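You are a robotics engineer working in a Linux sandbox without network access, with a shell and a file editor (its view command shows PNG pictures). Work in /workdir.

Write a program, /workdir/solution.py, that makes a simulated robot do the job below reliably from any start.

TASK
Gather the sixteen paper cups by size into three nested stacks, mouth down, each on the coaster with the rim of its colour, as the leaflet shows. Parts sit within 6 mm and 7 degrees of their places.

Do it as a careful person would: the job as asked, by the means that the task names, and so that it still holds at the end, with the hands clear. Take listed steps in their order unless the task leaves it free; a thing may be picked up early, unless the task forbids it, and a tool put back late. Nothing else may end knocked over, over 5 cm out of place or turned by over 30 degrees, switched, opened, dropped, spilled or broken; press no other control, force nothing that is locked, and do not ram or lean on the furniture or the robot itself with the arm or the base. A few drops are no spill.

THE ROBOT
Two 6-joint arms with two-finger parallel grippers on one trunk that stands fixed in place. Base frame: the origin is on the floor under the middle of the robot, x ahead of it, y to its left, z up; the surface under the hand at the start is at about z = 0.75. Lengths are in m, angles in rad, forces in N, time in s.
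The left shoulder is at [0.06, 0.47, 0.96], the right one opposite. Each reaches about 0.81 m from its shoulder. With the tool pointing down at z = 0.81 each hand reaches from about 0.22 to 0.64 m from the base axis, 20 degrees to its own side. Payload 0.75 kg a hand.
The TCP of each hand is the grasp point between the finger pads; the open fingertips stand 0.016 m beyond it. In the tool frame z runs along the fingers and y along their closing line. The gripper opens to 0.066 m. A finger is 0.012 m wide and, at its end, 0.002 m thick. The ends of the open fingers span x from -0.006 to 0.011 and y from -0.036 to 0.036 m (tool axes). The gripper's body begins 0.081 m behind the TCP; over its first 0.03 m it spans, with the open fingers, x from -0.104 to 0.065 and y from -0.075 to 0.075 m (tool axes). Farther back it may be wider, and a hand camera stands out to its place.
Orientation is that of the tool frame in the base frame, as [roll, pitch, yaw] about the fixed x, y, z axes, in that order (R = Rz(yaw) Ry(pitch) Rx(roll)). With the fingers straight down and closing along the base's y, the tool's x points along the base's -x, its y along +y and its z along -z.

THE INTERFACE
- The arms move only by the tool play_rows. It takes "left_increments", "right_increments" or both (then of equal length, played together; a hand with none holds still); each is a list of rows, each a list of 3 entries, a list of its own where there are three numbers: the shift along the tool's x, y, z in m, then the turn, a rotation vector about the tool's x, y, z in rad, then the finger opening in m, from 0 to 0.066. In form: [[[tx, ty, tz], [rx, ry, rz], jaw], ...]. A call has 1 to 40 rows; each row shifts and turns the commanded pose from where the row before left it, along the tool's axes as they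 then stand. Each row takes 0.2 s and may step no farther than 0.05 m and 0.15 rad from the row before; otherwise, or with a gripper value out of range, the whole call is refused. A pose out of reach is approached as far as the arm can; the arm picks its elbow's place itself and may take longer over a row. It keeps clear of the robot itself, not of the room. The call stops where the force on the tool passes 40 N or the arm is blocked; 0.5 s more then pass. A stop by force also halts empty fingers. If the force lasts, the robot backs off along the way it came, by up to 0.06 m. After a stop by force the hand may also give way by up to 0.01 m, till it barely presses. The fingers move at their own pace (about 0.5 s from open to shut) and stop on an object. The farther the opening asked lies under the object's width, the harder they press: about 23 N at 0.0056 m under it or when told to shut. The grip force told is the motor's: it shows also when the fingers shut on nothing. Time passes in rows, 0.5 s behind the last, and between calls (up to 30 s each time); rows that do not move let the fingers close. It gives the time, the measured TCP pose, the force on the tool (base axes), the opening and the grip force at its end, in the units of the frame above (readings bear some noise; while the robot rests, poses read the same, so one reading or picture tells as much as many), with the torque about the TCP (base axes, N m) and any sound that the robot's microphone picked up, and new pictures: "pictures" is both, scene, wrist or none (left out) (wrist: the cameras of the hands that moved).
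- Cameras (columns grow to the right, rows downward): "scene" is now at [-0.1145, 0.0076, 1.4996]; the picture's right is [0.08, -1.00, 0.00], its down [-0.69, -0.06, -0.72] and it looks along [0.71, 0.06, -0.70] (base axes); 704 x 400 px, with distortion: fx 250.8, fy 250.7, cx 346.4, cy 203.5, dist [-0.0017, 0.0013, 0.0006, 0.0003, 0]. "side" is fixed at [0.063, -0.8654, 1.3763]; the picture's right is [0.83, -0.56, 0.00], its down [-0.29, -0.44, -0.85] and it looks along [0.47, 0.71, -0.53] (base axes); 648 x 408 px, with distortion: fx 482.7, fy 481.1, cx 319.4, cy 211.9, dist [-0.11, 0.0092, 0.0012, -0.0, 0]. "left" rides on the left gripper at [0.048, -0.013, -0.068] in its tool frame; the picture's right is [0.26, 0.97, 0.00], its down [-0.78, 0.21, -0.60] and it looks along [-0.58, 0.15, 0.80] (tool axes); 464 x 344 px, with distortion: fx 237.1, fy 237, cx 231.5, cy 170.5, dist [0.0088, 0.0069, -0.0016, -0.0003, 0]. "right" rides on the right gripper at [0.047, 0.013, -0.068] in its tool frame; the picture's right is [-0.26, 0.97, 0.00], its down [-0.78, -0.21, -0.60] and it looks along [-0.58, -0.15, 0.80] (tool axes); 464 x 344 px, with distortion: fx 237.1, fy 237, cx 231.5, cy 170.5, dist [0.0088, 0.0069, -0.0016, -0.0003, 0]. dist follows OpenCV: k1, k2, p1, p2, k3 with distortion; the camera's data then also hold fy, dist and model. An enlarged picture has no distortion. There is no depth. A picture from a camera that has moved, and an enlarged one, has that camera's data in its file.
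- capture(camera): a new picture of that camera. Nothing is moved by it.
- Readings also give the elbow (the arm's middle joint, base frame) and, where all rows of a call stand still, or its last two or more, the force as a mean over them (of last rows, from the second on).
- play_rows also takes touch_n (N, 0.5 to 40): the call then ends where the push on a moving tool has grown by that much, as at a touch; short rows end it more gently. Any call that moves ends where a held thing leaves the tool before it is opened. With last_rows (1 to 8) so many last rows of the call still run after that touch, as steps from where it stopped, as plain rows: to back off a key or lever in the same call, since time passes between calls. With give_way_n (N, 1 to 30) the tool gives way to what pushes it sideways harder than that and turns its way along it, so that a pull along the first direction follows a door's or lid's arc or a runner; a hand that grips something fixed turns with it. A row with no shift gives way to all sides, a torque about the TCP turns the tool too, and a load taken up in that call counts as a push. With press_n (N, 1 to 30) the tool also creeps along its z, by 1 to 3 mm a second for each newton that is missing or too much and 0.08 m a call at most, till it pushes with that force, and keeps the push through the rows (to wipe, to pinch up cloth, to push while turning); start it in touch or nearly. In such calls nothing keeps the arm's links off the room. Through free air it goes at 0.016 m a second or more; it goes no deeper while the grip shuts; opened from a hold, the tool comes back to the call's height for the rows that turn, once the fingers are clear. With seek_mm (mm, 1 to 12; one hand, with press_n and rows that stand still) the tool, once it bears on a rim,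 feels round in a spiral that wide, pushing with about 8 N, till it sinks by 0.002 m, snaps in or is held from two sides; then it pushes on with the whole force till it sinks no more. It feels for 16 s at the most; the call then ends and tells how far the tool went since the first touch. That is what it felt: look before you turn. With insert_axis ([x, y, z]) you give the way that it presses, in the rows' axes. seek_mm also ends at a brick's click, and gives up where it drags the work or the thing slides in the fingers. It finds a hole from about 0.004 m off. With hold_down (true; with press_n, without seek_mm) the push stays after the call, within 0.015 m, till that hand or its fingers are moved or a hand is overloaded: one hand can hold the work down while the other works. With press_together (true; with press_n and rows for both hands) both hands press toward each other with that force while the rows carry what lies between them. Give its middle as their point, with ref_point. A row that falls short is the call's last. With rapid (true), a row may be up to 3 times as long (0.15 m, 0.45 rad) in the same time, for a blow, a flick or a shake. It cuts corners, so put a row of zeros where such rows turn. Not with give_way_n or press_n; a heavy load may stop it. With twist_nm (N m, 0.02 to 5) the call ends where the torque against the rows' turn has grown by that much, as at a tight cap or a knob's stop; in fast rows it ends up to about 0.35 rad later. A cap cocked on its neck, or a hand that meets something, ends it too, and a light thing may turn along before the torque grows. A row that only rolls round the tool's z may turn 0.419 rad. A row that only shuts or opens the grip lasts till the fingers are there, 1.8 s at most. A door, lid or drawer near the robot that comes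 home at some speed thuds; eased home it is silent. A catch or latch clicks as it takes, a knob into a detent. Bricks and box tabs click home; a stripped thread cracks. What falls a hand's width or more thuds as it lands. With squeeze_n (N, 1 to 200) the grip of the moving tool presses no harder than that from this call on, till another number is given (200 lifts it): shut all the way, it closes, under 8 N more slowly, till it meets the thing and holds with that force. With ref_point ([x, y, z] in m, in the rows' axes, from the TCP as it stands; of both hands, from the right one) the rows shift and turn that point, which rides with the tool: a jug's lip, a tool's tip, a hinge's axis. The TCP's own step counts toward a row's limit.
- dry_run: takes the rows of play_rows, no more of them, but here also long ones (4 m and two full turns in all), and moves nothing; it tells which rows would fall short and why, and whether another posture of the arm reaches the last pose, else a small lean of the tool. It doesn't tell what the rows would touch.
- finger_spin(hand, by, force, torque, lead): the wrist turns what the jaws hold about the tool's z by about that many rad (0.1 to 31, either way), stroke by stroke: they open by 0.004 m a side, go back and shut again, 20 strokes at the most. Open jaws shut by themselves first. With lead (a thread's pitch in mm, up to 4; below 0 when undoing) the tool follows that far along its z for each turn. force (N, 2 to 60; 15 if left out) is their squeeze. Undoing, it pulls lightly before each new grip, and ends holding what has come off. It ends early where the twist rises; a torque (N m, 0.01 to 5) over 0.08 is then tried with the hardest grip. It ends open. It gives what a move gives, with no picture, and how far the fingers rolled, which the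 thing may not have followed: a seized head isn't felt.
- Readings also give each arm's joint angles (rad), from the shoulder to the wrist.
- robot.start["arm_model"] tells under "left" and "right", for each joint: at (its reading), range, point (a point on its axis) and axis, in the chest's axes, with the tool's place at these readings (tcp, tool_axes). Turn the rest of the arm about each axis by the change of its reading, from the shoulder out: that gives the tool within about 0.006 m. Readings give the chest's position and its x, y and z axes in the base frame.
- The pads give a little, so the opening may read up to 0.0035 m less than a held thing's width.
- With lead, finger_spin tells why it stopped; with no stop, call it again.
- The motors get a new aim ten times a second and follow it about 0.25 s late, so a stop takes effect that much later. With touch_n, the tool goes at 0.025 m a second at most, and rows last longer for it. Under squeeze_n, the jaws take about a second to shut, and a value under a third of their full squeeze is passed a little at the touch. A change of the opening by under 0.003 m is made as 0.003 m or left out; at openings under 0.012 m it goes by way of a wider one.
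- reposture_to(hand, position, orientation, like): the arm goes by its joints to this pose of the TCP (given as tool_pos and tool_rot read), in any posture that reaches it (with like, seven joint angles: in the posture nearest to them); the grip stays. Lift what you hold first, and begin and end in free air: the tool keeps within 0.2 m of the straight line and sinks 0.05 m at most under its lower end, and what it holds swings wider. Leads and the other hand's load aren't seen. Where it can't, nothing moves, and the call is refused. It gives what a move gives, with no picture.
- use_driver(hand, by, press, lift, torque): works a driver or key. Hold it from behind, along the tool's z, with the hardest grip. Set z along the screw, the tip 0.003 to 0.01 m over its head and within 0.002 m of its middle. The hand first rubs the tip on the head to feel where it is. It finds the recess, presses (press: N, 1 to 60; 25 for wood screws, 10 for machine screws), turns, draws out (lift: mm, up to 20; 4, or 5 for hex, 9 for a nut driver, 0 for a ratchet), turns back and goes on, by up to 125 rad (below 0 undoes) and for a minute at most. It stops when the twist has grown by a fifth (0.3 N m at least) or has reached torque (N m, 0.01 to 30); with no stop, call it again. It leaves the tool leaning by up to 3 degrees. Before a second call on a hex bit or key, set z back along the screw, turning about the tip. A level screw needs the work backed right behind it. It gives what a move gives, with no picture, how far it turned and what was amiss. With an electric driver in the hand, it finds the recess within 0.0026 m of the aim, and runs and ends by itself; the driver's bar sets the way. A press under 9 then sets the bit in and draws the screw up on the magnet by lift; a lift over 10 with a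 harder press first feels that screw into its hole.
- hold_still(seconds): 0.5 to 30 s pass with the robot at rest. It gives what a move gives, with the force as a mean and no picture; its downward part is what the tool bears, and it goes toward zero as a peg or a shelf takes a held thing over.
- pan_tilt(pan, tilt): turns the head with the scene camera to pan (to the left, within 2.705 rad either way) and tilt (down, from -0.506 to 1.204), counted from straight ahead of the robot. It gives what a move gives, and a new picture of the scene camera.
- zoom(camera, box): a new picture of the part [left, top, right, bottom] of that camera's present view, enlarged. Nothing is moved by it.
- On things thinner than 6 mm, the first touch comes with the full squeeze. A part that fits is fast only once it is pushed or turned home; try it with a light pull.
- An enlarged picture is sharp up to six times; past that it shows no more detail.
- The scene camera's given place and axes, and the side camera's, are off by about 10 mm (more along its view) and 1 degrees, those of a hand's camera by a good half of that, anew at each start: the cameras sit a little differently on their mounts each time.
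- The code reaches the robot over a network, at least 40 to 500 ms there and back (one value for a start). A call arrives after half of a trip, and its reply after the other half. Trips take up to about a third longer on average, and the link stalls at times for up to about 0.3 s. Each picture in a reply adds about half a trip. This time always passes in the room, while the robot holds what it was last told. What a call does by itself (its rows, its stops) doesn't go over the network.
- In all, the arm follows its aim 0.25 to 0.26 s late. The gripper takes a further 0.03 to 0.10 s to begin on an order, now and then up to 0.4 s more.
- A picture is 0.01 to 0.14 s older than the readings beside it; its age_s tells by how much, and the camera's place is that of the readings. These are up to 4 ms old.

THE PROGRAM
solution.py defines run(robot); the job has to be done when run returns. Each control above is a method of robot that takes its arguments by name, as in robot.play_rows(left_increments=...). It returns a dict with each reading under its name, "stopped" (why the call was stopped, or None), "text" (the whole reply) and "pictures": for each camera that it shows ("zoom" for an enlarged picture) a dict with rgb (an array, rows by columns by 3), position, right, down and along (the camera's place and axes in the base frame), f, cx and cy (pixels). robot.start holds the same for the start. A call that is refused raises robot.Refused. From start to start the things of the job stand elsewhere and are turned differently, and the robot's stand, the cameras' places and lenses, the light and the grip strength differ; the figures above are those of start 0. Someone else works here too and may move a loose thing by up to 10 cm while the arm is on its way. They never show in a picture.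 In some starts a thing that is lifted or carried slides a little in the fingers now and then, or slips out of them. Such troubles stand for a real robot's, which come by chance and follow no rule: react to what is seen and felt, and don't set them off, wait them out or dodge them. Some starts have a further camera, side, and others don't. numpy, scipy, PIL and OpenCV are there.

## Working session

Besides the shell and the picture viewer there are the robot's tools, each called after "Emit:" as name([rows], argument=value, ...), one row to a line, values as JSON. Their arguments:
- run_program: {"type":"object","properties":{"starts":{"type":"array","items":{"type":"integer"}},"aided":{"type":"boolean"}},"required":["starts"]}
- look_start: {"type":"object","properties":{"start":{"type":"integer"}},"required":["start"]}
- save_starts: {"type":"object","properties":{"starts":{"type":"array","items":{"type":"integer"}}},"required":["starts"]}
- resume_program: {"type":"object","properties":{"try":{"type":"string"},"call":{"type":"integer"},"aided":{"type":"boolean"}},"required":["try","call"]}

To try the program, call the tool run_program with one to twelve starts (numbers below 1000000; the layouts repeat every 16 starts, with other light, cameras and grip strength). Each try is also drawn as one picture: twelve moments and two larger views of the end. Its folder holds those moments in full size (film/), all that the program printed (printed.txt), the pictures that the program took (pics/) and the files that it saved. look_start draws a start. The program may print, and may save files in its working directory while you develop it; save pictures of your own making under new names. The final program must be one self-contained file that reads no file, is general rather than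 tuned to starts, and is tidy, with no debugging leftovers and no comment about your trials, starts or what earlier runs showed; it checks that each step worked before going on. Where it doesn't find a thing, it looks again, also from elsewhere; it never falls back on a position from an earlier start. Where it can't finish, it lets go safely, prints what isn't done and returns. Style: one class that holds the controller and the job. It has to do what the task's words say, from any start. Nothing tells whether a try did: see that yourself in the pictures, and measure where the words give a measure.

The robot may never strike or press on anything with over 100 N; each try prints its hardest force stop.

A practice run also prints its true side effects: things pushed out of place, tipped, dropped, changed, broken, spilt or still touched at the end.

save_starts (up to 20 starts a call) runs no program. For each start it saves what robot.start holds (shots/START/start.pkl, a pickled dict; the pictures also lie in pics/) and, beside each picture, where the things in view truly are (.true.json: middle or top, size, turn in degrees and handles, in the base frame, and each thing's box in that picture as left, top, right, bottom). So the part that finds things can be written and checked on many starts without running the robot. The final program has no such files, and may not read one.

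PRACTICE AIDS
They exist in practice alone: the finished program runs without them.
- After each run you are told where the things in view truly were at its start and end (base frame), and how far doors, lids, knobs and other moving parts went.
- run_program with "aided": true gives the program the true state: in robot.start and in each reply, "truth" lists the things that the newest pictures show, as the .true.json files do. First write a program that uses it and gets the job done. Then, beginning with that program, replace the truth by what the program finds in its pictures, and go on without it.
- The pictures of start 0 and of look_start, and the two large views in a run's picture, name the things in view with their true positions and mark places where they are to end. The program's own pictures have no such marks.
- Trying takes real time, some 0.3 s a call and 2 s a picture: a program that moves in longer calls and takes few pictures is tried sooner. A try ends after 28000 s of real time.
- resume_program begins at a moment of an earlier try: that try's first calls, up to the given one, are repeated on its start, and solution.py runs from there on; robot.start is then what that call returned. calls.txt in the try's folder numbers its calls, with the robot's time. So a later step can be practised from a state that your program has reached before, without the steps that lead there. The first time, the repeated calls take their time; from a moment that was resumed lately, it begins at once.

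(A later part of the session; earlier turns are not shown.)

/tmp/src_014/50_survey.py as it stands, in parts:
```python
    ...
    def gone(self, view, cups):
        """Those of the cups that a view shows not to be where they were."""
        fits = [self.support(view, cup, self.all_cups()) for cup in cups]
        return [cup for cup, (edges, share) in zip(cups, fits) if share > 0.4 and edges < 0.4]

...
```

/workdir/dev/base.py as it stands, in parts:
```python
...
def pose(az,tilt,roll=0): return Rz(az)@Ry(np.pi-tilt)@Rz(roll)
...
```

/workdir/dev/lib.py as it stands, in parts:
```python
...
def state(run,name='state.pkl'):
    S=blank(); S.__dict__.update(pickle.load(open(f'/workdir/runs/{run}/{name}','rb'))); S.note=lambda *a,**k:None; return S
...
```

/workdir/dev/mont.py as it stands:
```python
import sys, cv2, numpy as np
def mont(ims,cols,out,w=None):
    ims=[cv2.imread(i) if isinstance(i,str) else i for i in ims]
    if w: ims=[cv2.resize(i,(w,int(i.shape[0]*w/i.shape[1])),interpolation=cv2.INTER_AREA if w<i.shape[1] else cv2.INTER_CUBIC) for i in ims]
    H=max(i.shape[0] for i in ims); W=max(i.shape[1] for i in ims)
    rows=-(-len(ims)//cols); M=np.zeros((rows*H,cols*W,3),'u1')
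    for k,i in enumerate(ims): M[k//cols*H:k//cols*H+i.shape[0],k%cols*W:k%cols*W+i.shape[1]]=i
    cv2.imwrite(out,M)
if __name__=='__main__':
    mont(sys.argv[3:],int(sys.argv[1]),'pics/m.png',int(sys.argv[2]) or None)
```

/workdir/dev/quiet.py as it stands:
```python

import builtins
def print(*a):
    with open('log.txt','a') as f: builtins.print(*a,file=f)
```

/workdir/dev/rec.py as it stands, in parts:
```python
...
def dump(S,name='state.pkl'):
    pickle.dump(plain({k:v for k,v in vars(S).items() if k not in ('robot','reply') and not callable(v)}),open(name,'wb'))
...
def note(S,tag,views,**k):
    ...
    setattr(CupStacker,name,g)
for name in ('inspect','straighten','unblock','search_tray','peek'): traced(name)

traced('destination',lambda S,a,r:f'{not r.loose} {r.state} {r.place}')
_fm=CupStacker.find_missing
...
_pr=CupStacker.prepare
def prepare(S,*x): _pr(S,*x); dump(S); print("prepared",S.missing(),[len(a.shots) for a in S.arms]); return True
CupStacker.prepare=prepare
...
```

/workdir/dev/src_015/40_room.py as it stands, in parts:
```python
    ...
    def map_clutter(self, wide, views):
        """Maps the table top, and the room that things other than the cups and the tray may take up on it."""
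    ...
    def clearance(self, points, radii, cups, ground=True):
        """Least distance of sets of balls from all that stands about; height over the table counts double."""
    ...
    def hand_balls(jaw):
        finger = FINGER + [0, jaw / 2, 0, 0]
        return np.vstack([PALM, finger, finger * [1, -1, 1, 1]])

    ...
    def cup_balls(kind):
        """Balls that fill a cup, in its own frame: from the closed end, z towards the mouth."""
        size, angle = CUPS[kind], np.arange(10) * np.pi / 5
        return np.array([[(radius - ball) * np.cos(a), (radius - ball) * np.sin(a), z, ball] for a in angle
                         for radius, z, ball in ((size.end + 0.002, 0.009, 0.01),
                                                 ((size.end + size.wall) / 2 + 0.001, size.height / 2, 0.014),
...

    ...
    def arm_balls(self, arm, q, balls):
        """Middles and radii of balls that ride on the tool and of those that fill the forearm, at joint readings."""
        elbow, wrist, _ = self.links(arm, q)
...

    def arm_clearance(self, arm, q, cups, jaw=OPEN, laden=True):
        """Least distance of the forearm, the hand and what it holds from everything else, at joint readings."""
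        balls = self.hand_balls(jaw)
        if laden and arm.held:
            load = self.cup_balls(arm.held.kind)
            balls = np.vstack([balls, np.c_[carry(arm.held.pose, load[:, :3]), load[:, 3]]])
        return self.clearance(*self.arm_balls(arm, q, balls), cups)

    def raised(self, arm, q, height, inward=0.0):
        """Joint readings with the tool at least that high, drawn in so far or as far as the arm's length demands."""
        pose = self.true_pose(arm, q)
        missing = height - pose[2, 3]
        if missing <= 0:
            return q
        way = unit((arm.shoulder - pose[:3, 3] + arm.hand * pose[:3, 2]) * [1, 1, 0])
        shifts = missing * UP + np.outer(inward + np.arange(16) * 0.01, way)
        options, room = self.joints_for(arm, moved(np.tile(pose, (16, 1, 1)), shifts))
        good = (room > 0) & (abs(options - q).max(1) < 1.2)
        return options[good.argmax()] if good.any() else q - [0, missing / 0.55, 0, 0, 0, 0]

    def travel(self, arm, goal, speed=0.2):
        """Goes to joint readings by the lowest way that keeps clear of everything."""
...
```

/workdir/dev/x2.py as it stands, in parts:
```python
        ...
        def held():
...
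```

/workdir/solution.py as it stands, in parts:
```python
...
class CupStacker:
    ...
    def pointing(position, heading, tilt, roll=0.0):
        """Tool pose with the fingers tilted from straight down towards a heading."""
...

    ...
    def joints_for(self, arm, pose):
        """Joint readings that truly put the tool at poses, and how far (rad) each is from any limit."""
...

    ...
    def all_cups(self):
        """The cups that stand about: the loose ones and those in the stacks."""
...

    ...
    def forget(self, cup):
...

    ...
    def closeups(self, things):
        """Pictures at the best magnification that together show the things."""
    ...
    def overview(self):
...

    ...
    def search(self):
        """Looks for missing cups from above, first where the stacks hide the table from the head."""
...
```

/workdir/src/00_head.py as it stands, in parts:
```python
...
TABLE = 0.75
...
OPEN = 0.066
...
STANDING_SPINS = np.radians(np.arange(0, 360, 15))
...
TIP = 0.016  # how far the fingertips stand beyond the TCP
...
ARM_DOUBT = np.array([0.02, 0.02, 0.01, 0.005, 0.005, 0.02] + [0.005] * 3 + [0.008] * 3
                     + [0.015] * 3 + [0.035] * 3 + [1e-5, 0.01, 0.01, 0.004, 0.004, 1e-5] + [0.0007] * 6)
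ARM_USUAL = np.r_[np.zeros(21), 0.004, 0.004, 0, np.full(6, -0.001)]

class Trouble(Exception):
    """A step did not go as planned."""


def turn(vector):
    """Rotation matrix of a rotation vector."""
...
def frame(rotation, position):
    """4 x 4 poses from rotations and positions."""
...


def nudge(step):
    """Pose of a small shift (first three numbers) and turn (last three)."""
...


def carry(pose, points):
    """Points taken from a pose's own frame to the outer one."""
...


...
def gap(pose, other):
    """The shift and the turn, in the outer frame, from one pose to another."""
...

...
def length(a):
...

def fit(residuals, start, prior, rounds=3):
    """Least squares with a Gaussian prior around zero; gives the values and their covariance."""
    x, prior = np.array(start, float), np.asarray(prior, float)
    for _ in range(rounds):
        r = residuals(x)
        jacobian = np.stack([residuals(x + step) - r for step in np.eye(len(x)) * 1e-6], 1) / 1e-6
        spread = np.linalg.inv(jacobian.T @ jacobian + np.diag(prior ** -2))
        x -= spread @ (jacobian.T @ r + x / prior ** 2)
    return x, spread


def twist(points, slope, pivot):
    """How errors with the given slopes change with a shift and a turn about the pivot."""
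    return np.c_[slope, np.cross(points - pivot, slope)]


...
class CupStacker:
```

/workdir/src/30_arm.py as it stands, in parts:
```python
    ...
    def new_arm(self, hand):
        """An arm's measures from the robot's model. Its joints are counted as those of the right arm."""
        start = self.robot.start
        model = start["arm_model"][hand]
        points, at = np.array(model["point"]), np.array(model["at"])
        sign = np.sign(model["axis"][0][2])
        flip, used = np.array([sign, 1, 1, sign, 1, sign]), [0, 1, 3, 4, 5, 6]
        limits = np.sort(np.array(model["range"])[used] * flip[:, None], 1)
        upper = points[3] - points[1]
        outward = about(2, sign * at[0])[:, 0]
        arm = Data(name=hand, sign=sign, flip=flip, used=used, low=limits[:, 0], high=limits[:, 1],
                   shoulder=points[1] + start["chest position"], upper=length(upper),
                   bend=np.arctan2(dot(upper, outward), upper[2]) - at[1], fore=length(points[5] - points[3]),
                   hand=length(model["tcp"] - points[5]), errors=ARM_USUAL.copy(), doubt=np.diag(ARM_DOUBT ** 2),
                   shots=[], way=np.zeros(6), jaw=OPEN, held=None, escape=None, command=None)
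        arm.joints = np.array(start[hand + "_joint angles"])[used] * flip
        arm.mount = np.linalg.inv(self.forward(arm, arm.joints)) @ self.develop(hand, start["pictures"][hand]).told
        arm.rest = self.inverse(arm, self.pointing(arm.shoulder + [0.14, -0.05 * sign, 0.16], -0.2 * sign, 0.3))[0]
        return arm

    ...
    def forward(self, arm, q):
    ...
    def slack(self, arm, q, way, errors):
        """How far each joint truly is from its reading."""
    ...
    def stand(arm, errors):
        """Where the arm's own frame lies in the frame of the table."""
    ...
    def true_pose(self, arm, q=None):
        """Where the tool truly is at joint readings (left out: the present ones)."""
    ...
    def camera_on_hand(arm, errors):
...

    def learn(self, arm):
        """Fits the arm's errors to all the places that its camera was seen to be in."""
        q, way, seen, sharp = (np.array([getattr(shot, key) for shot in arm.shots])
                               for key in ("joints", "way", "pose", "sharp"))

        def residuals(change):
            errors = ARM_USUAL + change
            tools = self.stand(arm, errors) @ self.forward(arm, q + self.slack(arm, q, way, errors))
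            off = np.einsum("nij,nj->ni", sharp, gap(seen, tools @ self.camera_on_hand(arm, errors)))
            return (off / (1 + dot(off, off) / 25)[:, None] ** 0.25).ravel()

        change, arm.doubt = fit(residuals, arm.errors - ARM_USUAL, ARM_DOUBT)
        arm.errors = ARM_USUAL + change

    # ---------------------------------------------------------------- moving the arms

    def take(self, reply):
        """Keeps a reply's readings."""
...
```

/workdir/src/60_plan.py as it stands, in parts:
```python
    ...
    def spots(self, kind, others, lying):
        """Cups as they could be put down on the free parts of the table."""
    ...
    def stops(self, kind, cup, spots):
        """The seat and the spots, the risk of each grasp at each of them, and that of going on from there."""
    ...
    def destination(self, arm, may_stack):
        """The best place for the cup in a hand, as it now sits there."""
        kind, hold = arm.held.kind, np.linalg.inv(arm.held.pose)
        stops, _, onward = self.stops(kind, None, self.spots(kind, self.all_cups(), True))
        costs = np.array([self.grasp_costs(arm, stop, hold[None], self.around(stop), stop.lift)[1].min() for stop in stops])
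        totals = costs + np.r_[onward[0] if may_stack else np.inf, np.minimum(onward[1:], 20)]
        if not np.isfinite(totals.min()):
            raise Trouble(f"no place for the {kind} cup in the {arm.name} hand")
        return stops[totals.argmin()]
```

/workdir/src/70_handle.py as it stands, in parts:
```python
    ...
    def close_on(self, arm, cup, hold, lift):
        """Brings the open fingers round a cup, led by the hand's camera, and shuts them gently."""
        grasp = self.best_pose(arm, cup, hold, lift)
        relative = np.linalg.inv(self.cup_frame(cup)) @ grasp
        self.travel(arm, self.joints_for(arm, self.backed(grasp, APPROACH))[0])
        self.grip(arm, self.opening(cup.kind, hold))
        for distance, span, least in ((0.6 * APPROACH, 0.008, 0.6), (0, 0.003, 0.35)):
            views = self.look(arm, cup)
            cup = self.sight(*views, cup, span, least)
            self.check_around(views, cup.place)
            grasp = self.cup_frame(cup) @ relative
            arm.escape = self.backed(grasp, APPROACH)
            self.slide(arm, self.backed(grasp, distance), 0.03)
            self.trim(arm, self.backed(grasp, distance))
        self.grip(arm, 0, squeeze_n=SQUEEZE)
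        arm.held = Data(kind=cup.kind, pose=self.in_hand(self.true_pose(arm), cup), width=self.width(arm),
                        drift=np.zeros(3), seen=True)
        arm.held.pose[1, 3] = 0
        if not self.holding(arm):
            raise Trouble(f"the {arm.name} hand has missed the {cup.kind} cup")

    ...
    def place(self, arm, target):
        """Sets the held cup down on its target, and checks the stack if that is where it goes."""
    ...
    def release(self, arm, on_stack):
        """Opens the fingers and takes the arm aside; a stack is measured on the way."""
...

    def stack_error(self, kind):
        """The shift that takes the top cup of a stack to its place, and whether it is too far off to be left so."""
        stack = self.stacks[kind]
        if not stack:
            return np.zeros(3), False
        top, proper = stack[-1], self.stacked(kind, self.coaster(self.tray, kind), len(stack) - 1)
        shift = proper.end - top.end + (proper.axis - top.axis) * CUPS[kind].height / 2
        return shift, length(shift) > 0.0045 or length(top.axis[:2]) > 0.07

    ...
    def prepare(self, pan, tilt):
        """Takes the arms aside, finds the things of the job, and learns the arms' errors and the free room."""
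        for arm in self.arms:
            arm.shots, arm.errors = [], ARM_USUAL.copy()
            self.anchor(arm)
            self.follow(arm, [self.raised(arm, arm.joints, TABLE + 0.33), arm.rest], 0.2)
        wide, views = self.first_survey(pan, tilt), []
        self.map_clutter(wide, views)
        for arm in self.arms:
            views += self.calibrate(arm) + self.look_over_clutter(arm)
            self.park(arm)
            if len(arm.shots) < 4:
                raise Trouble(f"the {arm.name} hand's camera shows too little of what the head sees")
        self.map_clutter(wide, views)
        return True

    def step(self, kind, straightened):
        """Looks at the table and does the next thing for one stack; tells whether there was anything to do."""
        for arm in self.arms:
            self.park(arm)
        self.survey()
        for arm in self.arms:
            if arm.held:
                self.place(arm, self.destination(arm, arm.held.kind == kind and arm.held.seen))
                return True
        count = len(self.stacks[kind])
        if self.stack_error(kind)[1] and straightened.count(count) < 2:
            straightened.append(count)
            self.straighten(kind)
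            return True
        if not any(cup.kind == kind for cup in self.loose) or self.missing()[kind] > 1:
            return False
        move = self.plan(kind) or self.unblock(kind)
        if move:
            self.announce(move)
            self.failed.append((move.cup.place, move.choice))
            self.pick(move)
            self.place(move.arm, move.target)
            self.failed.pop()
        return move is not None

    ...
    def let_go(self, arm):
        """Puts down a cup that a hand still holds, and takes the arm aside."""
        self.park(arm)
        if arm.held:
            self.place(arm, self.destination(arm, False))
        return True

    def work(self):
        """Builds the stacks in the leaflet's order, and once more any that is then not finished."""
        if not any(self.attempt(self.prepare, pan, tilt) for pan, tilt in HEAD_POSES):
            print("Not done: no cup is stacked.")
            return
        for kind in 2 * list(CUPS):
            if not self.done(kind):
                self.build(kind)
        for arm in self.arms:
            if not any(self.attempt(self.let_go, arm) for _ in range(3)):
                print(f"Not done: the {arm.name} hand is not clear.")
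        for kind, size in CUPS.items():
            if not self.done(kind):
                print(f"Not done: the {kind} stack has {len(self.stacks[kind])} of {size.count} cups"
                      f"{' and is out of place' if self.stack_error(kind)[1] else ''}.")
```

View /workdir/pics/m.png

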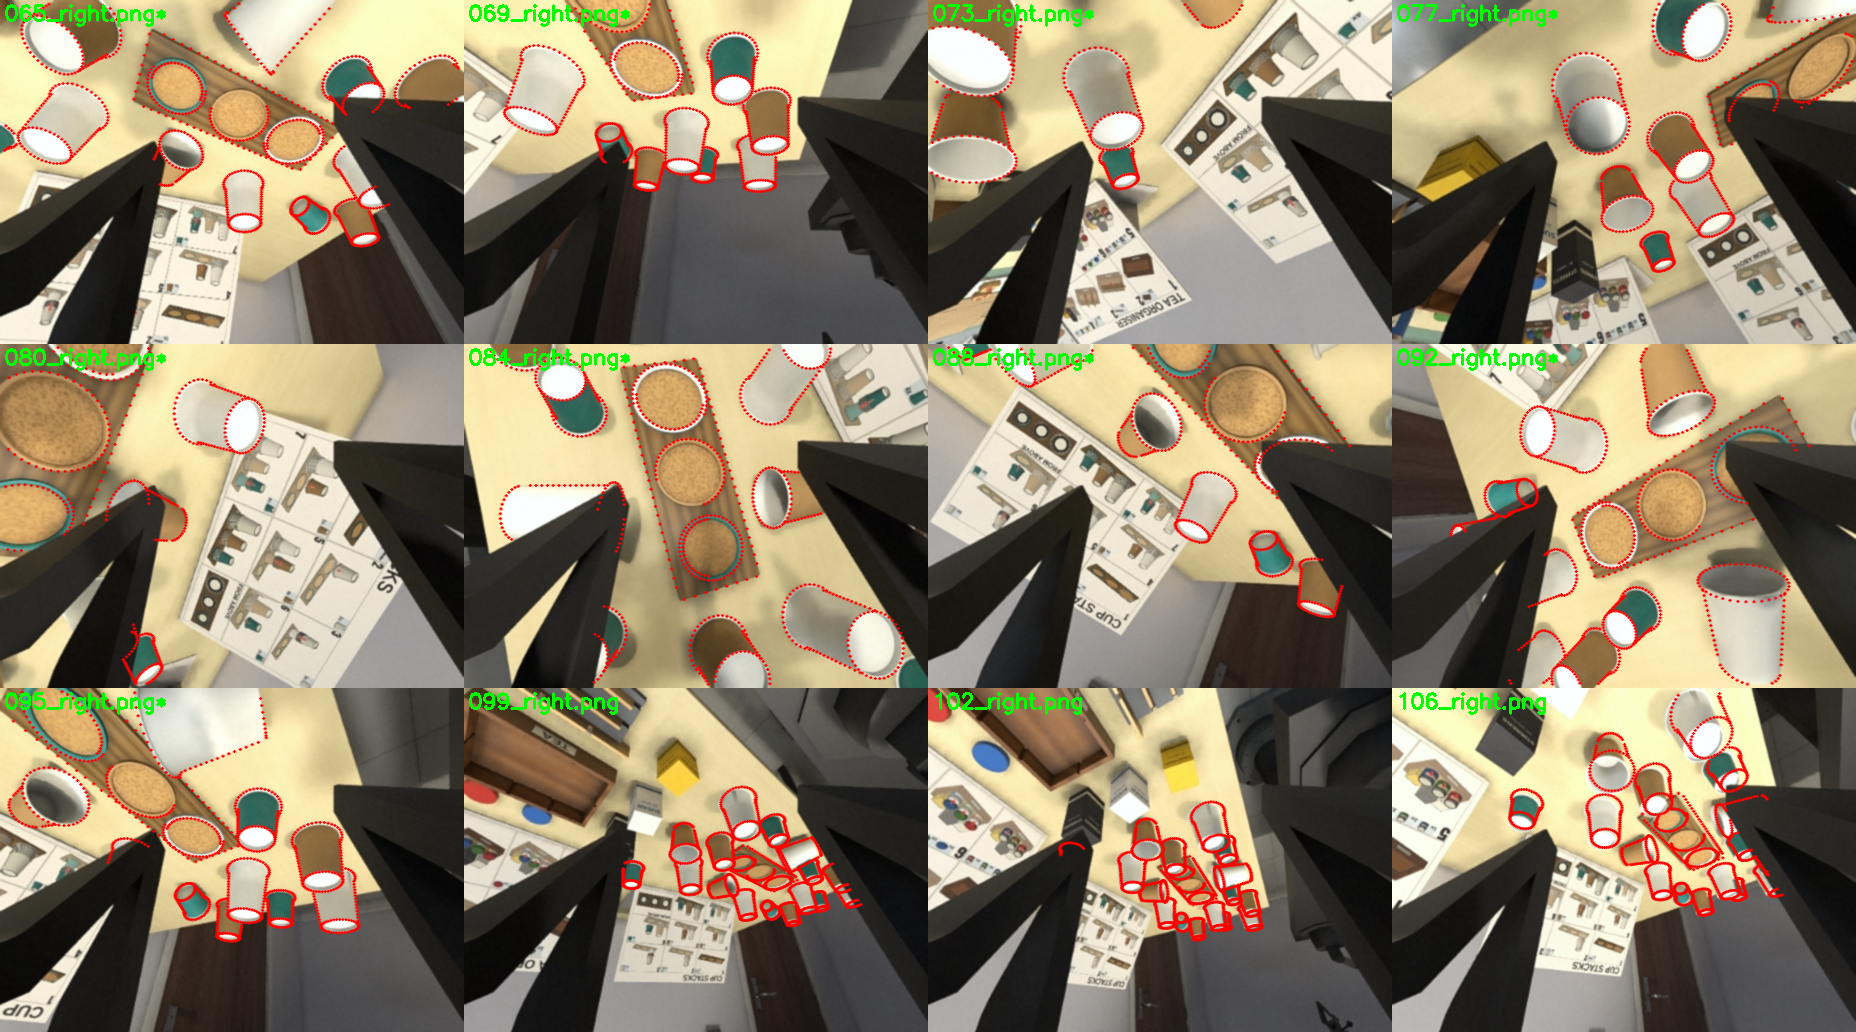

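```bash
cd /workdir && grep -n "fit(\|\.doubt\b" src/*.py | grep -v "def \|robust" ; cat > dev/t51.py <<'E'
exec(open('/workdir/dev/lib.py').read())
import os
def chi(S,arm):
    return np.array([length(s.sharp@gap(s.pose,S.stand(arm,arm.errors)@S.forward(arm,s.joints+S.slack(arm,s.joints,s.way,arm.errors))@S.camera_on_hand(arm,arm.errors))) for s in arm.shots])
R=[]
for r in sorted(glob.glob('/workdir/runs/0[12][2-7]_*')):
    if not os.path.exists(r+'/state.pkl') or int(r.split('/')[-1][:3])<14: continue
    S=state(r.split('/')[-1])
    for arm in S.arms:
        a=chi(S,arm); seq=[]
        for _ in range(int(sys.argv[1])): S.learn(arm); seq.append(round(float(np.median(chi(S,arm))),1))
        b=chi(S,arm); R.append((np.median(a),r[-13:],arm.name,len(a),round(a.max(),1),seq,round(b.max(),1)))
R.sort(key=lambda r:-r[0]); print(len(R))
for r in R[:6]: print(r)
print('after',np.percentile([r[5][-1] for r in R],[50,90,100]),np.percentile([r[6] for r in R],[50,90,100]),'fewest',min(r[3] for r in R))
E
python dev/t51.py 4
```

```text
src/30_arm.py:104:        change, arm.doubt = fit(residuals, arm.errors - ARM_USUAL, ARM_DOUBT)
104
(np.float64(23.653843087684827), '022_start1000', 'right', 9, np.float64(26.5), [15.7, 4.5, 1.6, 1.6], np.float64(2.2))
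(np.float64(2.3376860934556722), 's/015_start17', 'left', 10, np.float64(3.3), [1.7, 1.7, 1.7, 1.7], np.float64(2.3))
(np.float64(2.0160778879606944), 's/015_start19', 'left', 10, np.float64(2.5), [2.0, 2.0, 2.0, 2.0], np.float64(2.5))
(np.float64(1.9666077903495105), '022_start1028', 'left', 10, np.float64(2.5), [2.0, 2.0, 2.0, 2.0], np.float64(2.5))
(np.float64(1.964464808632719), '022_start1037', 'left', 10, np.float64(2.6), [2.0, 2.0, 2.0, 2.0], np.float64(2.6))
(np.float64(1.9226251927126905), 's/015_start17', 'right', 9, np.float64(2.2), [1.9, 1.9, 1.9, 1.9], np.float64(2.2))
after [1.4 1.7 2. ] [2.1 2.8 3.7] fewest 8
```

```bash
cd /workdir && python - <<'E'
p='src/30_arm.py'; s=open(p).read()
old=s[s.index('    def learn(self, arm):'):s.index('    # ---------------------------------------------------------------- moving the arms')]
new='''    def learn(self, arm):
        """Fits the arm's errors to the places that its camera was seen to be in, and counts those that agree."""
        q, way, seen, sharp = (np.array([getattr(shot, key) for shot in arm.shots])
                               for key in ("joints", "way", "pose", "sharp"))

        def misfits(change):
            errors = ARM_USUAL + change
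            tools = self.stand(arm, errors) @ self.forward(arm, q + self.slack(arm, q, way, errors))
            return np.einsum("nij,nj->ni", sharp, gap(seen, tools @ self.camera_on_hand(arm, errors)))

        change, trust = np.zeros(len(ARM_DOUBT)), np.ones((len(q), 1))
        for _ in range(4):
            change = fit(lambda values: (trust * misfits(values)).ravel(), change, ARM_DOUBT)
            trust = 1 / np.hypot(1, length(misfits(change)) / 5)[:, None]
        arm.errors, arm.agreeing = ARM_USUAL + change, (trust > 0.7).sum()

'''
s=s.replace(old,new)
s=s.replace('''errors=ARM_USUAL.copy(), doubt=np.diag(ARM_DOUBT ** 2),
                   shots=[], way''','''errors=ARM_USUAL.copy(), shots=[], agreeing=0,
                   way''')
open(p,'w').write(s)
p='src/00_head.py'; s=open(p).read()
old=s[s.index('def fit('):s.index('def twist(')]
new='''def fit(residuals, start, prior, rounds=2):
    """Least squares with a Gaussian prior around zero."""
    x = np.array(start, float)
    for _ in range(rounds):
        r = residuals(x)
        jacobian = np.stack([residuals(x + step) - r for step in np.eye(len(x)) * 1e-6], 1) / 1e-6
        x -= np.linalg.solve(jacobian.T @ jacobian + np.diag(prior ** -2), jacobian.T @ r + x / prior ** 2)
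    return x


'''
s=s.replace(old,new); open(p,'w').write(s)
p='src/70_handle.py'; s=open(p).read()
s=s.replace("arm.shots, arm.errors = [], ARM_USUAL.copy()","arm.shots, arm.agreeing, arm.errors = [], 0, ARM_USUAL.copy()").replace("if len(arm.shots) < 4:","if arm.agreeing < 4:")
open(p,'w').write(s)
E
python dev/t51.py 1; cat > dev/t52.py <<'E'
exec(open('/workdir/dev/lib.py').read())
# one or two wrong shots must not pull the model
rng=np.random.default_rng(0); out=[]
for run in ('022_start1000','022_start1074','015_start17','022_start1028'):
    S=state(run)
    for arm in S.arms:
        t=time.time(); S.learn(arm); t=time.time()-t; q=np.array([s.joints for s in arm.shots]); ref=S.true_pose(arm,q); good=list(arm.shots); row=[]
        for k in (1,1,2,2):
            arm.shots=[Data(**vars(s)) for s in good]
            for i in rng.choice(len(good),k,replace=False): arm.shots[i].pose=arm.shots[i].pose@nudge(rng.normal(size=6)*([0.01]*3+[0.03]*3))
            S.learn(arm); row.append((round(1000*float(length(gap(ref,S.true_pose(arm,q))[:,:3]).max()),1),int(arm.agreeing)))
        print(run,arm.name,len(good),round(t,2),row)
E
python dev/t52.py
```

```text
104
(np.float64(23.653843087684827), '022_start1000', 'right', 9, np.float64(26.5), [1.6], np.float64(2.2))
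(np.float64(2.3376860934556722), 's/015_start17', 'left', 10, np.float64(3.3), [1.7], np.float64(2.3))
(np.float64(2.0160778879606944), 's/015_start19', 'left', 10, np.float64(2.5), [2.0], np.float64(2.5))
(np.float64(1.9666077903495105), '022_start1028', 'left', 10, np.float64(2.5), [2.0], np.float64(2.5))
(np.float64(1.964464808632719), '022_start1037', 'left', 10, np.float64(2.6), [2.0], np.float64(2.6))
(np.float64(1.9226251927126905), 's/015_start17', 'right', 9, np.float64(2.2), [1.9], np.float64(2.2))
after [1.4 1.7 2. ] [2.1 2.8 3.7] fewest 8
022_start1000 left 10 0.05 [(1.2, 9), (0.4, 9), (0.7, 8), (1.3, 8)]
022_start1000 right 9 0.05 [(0.3, 8), (0.3, 8), (0.5, 7), (1.8, 7)]
022_start1074 left 10 0.05 [(0.5, 9), (0.4, 9), (0.6, 8), (0.5, 8)]
022_start1074 right 9 0.05 [(0.5, 8), (0.5, 8), (1.4, 7), (0.8, 7)]
015_start17 left 10 0.05 [(0.2, 9), (0.4, 9), (3.2, 8), (0.4, 8)]
015_start17 right 9 0.04 [(0.6, 8), (0.5, 8), (0.4, 7), (0.5, 7)]
022_start1028 left 10 0.04 [(0.4, 9), (0.6, 9), (1.1, 8), (0.4, 8)]
022_start1028 right 8 0.04 [(0.4, 7), (0.7, 7), (2.6, 6), (1.0, 6)]
```

```bash
cd /workdir && grep -l "no place" runs/*/log.txt runs/*/printed.txt; python - <<'E'
import glob
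p='src/40_room.py'; s=open(p).read()
old=s[s.index('    def arm_clearance('):s.index('    def raised(')]
new='''    def load_balls(self, arm):
        """Balls that fill the cup in a hand, in the tool frame."""
        load = self.cup_balls(arm.held.kind)
        return np.c_[carry(arm.held.pose, load[:, :3]), load[:, 3]]

    def arm_clearance(self, arm, q, cups, jaw=OPEN, laden=True):
        """Least distance of the forearm, the hand and what it holds from everything else, at joint readings."""
        balls = self.hand_balls(jaw)
        if laden and arm.held:
            balls = np.vstack([balls, self.load_balls(arm)])
        return self.clearance(*self.arm_balls(arm, q, balls), cups)

'''
s=s.replace(old,new); open(p,'w').write(s)
p='src/60_plan.py'; s=open(p).read()
s=s.replace('''"""The best place for the cup in a hand, as it now sits there."""''','''"""The best place for the cup in a hand, as it now sits there, or None."""''')
s=s.replace('''        if not np.isfinite(totals.min()):
            raise Trouble(f"no place for the {kind} cup in the {arm.name} hand")
        return stops[totals.argmin()]
''','''        return stops[totals.argmin()] if np.isfinite(totals.min()) else None
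''')
open(p,'w').write(s)
p='src/70_handle.py'; s=open(p).read()
s=s.replace("drift=np.zeros(3), seen=True)","drift=np.zeros(3), seen=True, tries=0)")
s=s.replace('''    def stack_error(self, kind):''','''    def shed(self, arm):
        """Lets go of a cup that cannot be set down squarely, from just over a free part of the table."""
        cups, height = self.all_cups(), TABLE + 0.012 + max(TIP, self.load_balls(arm)[:, 2:].sum(1).max())
        places = np.array([np.r_[spot.place, height] for spot in self.spots(arm.held.kind, cups, False)])
        q, room = self.joints_for(arm, self.pointing(places[:, None], STANDING_SPINS, 0))
        q, room = q[room > 0.05], room[room > 0.05]
        self.travel(arm, q[(self.arm_clearance(arm, q, cups) + 0.005 * room).argmax()], 0.1)
        self.release(arm, False)

    def unload(self, arm, may_stack):
        """Gets a cup out of a hand after a placing that failed, asking less with each try."""
        arm.held.tries += 1
        target = self.destination(arm, may_stack and arm.held.seen and arm.held.tries < 3)
        if target and arm.held.tries < 5:
            self.place(arm, target)
        else:
            self.shed(arm)

    def stack_error(self, kind):''')
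s=s.replace("self.place(arm, self.destination(arm, arm.held.kind == kind and arm.held.seen))","self.unload(arm, arm.held.kind == kind)")
s=s.replace("self.place(arm, self.destination(arm, False))","self.unload(arm, False)")
s=s.replace("for _ in range(3)):\n                print(f\"Not done: the {arm.name} hand","for _ in range(6)):\n                print(f\"Not done: the {arm.name} hand")
s=s.replace('''of what the head sees")
        self.map_clutter(wide, views)''','''of what the head sees")
        self.search()
        self.map_clutter(wide, views)''')
open(p,'w').write(s)
p='src/00_head.py'; s=open(p).read()
s=s.replace('''class Trouble(Exception):
    """A step did not go as planned."""


''','')
open(p,'w').write(s)
for p in glob.glob('src/*.py')+['dev/rec.py','dev/faults.py']:
    s=open(p).read(); open(p,'w').write(s.replace('Trouble','RuntimeError'))
p='dev/rec.py'; s=open(p).read()
s=s.replace("lambda S,a,r:f'{not r.loose} {r.state} {r.place}'","lambda S,a,r:f'{not r.loose} {r.state} {r.place}' if r else 'none'").replace("'search_tray','peek')","'search_tray','peek','shed')").replace("[len(a.shots) for a in S.arms]","[(len(a.shots),int(a.agreeing)) for a in S.arms]")
open(p,'w').write(s)
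E
cat > dev/x9.py <<'E'
def run(robot):
    """Exercises the last-resort paths: a cup missed by the first look, and placings that are refused."""
    S=CupStacker(robot); t=time.time(); count=[0]
    fs=S.first_survey
    def first(*a):
        r=fs(*a); gone=[c for c in S.loose if c.kind=='white'][2]; print('!! hiding',gone.place); S.forget(gone); return r
    S.first_survey=first
    hv=S.hover
    def hover(arm,target):
        if arm.held.tries==0:
            count[0]+=1
            if count[0]%4==2: arm.held.tries=4; raise RuntimeError('!! refused placing')
        return hv(arm,target)
    S.hover=hover
    S.work()
    S.note('end',[S.overview()]+S.closeups([S.tray])); dump(S,'end.pkl')
    print('END',{k:(len(v),(1000*S.stack_error(k)[0]).round(1).tolist()) for k,v in S.stacks.items()},round(time.time()-t),'s')
E
cat src/*.py dev/rec.py dev/quiet.py dev/x9.py > solution.py; python -m pyflakes solution.py 2>&1 | head; grep -n "RuntimeError" src/*.py | awk -F: '{print length($0)}' | sort -n | tail -2
```

```text
python3.13: No module named pyflakes
110
127
```

Emit:
run_program(starts=[1000,43])

```text
start 1000: the program ran to its end; ended at 2413 s after 1349 calls; force stops 0; side effects: none; picture: runs/023_start1000/film.png
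truly, at the start (base frame, m): 
truly, at the end (base frame, m): coaster board middle [0.482, -0.126, 0.756], turned -90.0 degrees; large paper cup middle [0.484, -0.03, 0.828], turned -143.0 degrees; large paper cup middle [0.484, -0.03, 0.82], turned 81.0 degrees; large paper cup middle [0.484, -0.031, 0.844], turned 52.0 degrees; large paper cup middle [0.483, -0.03, 0.812], turned 51.0 degrees; large paper cup middle [0.483, -0.03, 0.804], turned 143.0 degrees; large paper cup middle [0.484, -0.031, 0.836], turned 82.0 degrees; medium paper cup middle [0.483, -0.13, 0.797], turned -98.0 degrees; medium paper cup middle [0.483, -0.13, 0.805], turned -8.0 degrees; medium paper cup middle [0.484, -0.13, 0.813], turned -38.0 degrees; medium paper cup middle [0.484, -0.13, 0.821], turned 82.0 degrees; medium paper cup middle [0.484, -0.13, 0.829], turned 67.0 degrees; small paper cup middle [0.482, -0.226, 0.788], turned -94.0 degrees; small paper cup middle [0.482, -0.226, 0.796], turned -20.0 degrees; small paper cup middle [0.482, -0.226, 0.812], turned -50.0 degrees; small paper cup middle [0.482, -0.226, 0.82], turned -170.0 degrees

start 43: the program ran to its end; ended at 2306 s after 1488 calls; force stops 0; side effects: none; picture: runs/023_start43/film.png
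truly, at the start (base frame, m): 
truly, at the end (base frame, m): coaster board middle [0.483, 0.026, 0.756], turned -90.0 degrees; large paper cup middle [0.485, 0.121, 0.812], turned -35.0 degrees; large paper cup middle [0.485, 0.121, 0.828], turned 133.0 degrees; large paper cup middle [0.485, 0.121, 0.836], turned -136.0 degrees; large paper cup middle [0.484, 0.121, 0.804], turned 38.0 degrees; large paper cup middle [0.485, 0.121, 0.844], turned -31.0 degrees; large paper cup middle [0.485, 0.121, 0.82], turned 148.0 degrees; medium paper cup middle [0.484, 0.022, 0.813], turned -151.0 degrees; medium paper cup middle [0.483, 0.022, 0.797], turned 31.0 degrees; medium paper cup middle [0.483, 0.022, 0.805], turned -1.0 degrees; medium paper cup middle [0.484, 0.022, 0.829], turned -31.0 degrees; medium paper cup middle [0.484, 0.022, 0.821], turned 104.0 degrees; small paper cup middle [0.484, -0.075, 0.804], turned -32.0 degrees; small paper cup middle [0.484, -0.074, 0.796], turned -63.0 degrees; small paper cup middle [0.484, -0.075, 0.812], turned -62.0 degrees; small paper cup middle [0.484, -0.075, 0.82], turned -32.0 degrees
```

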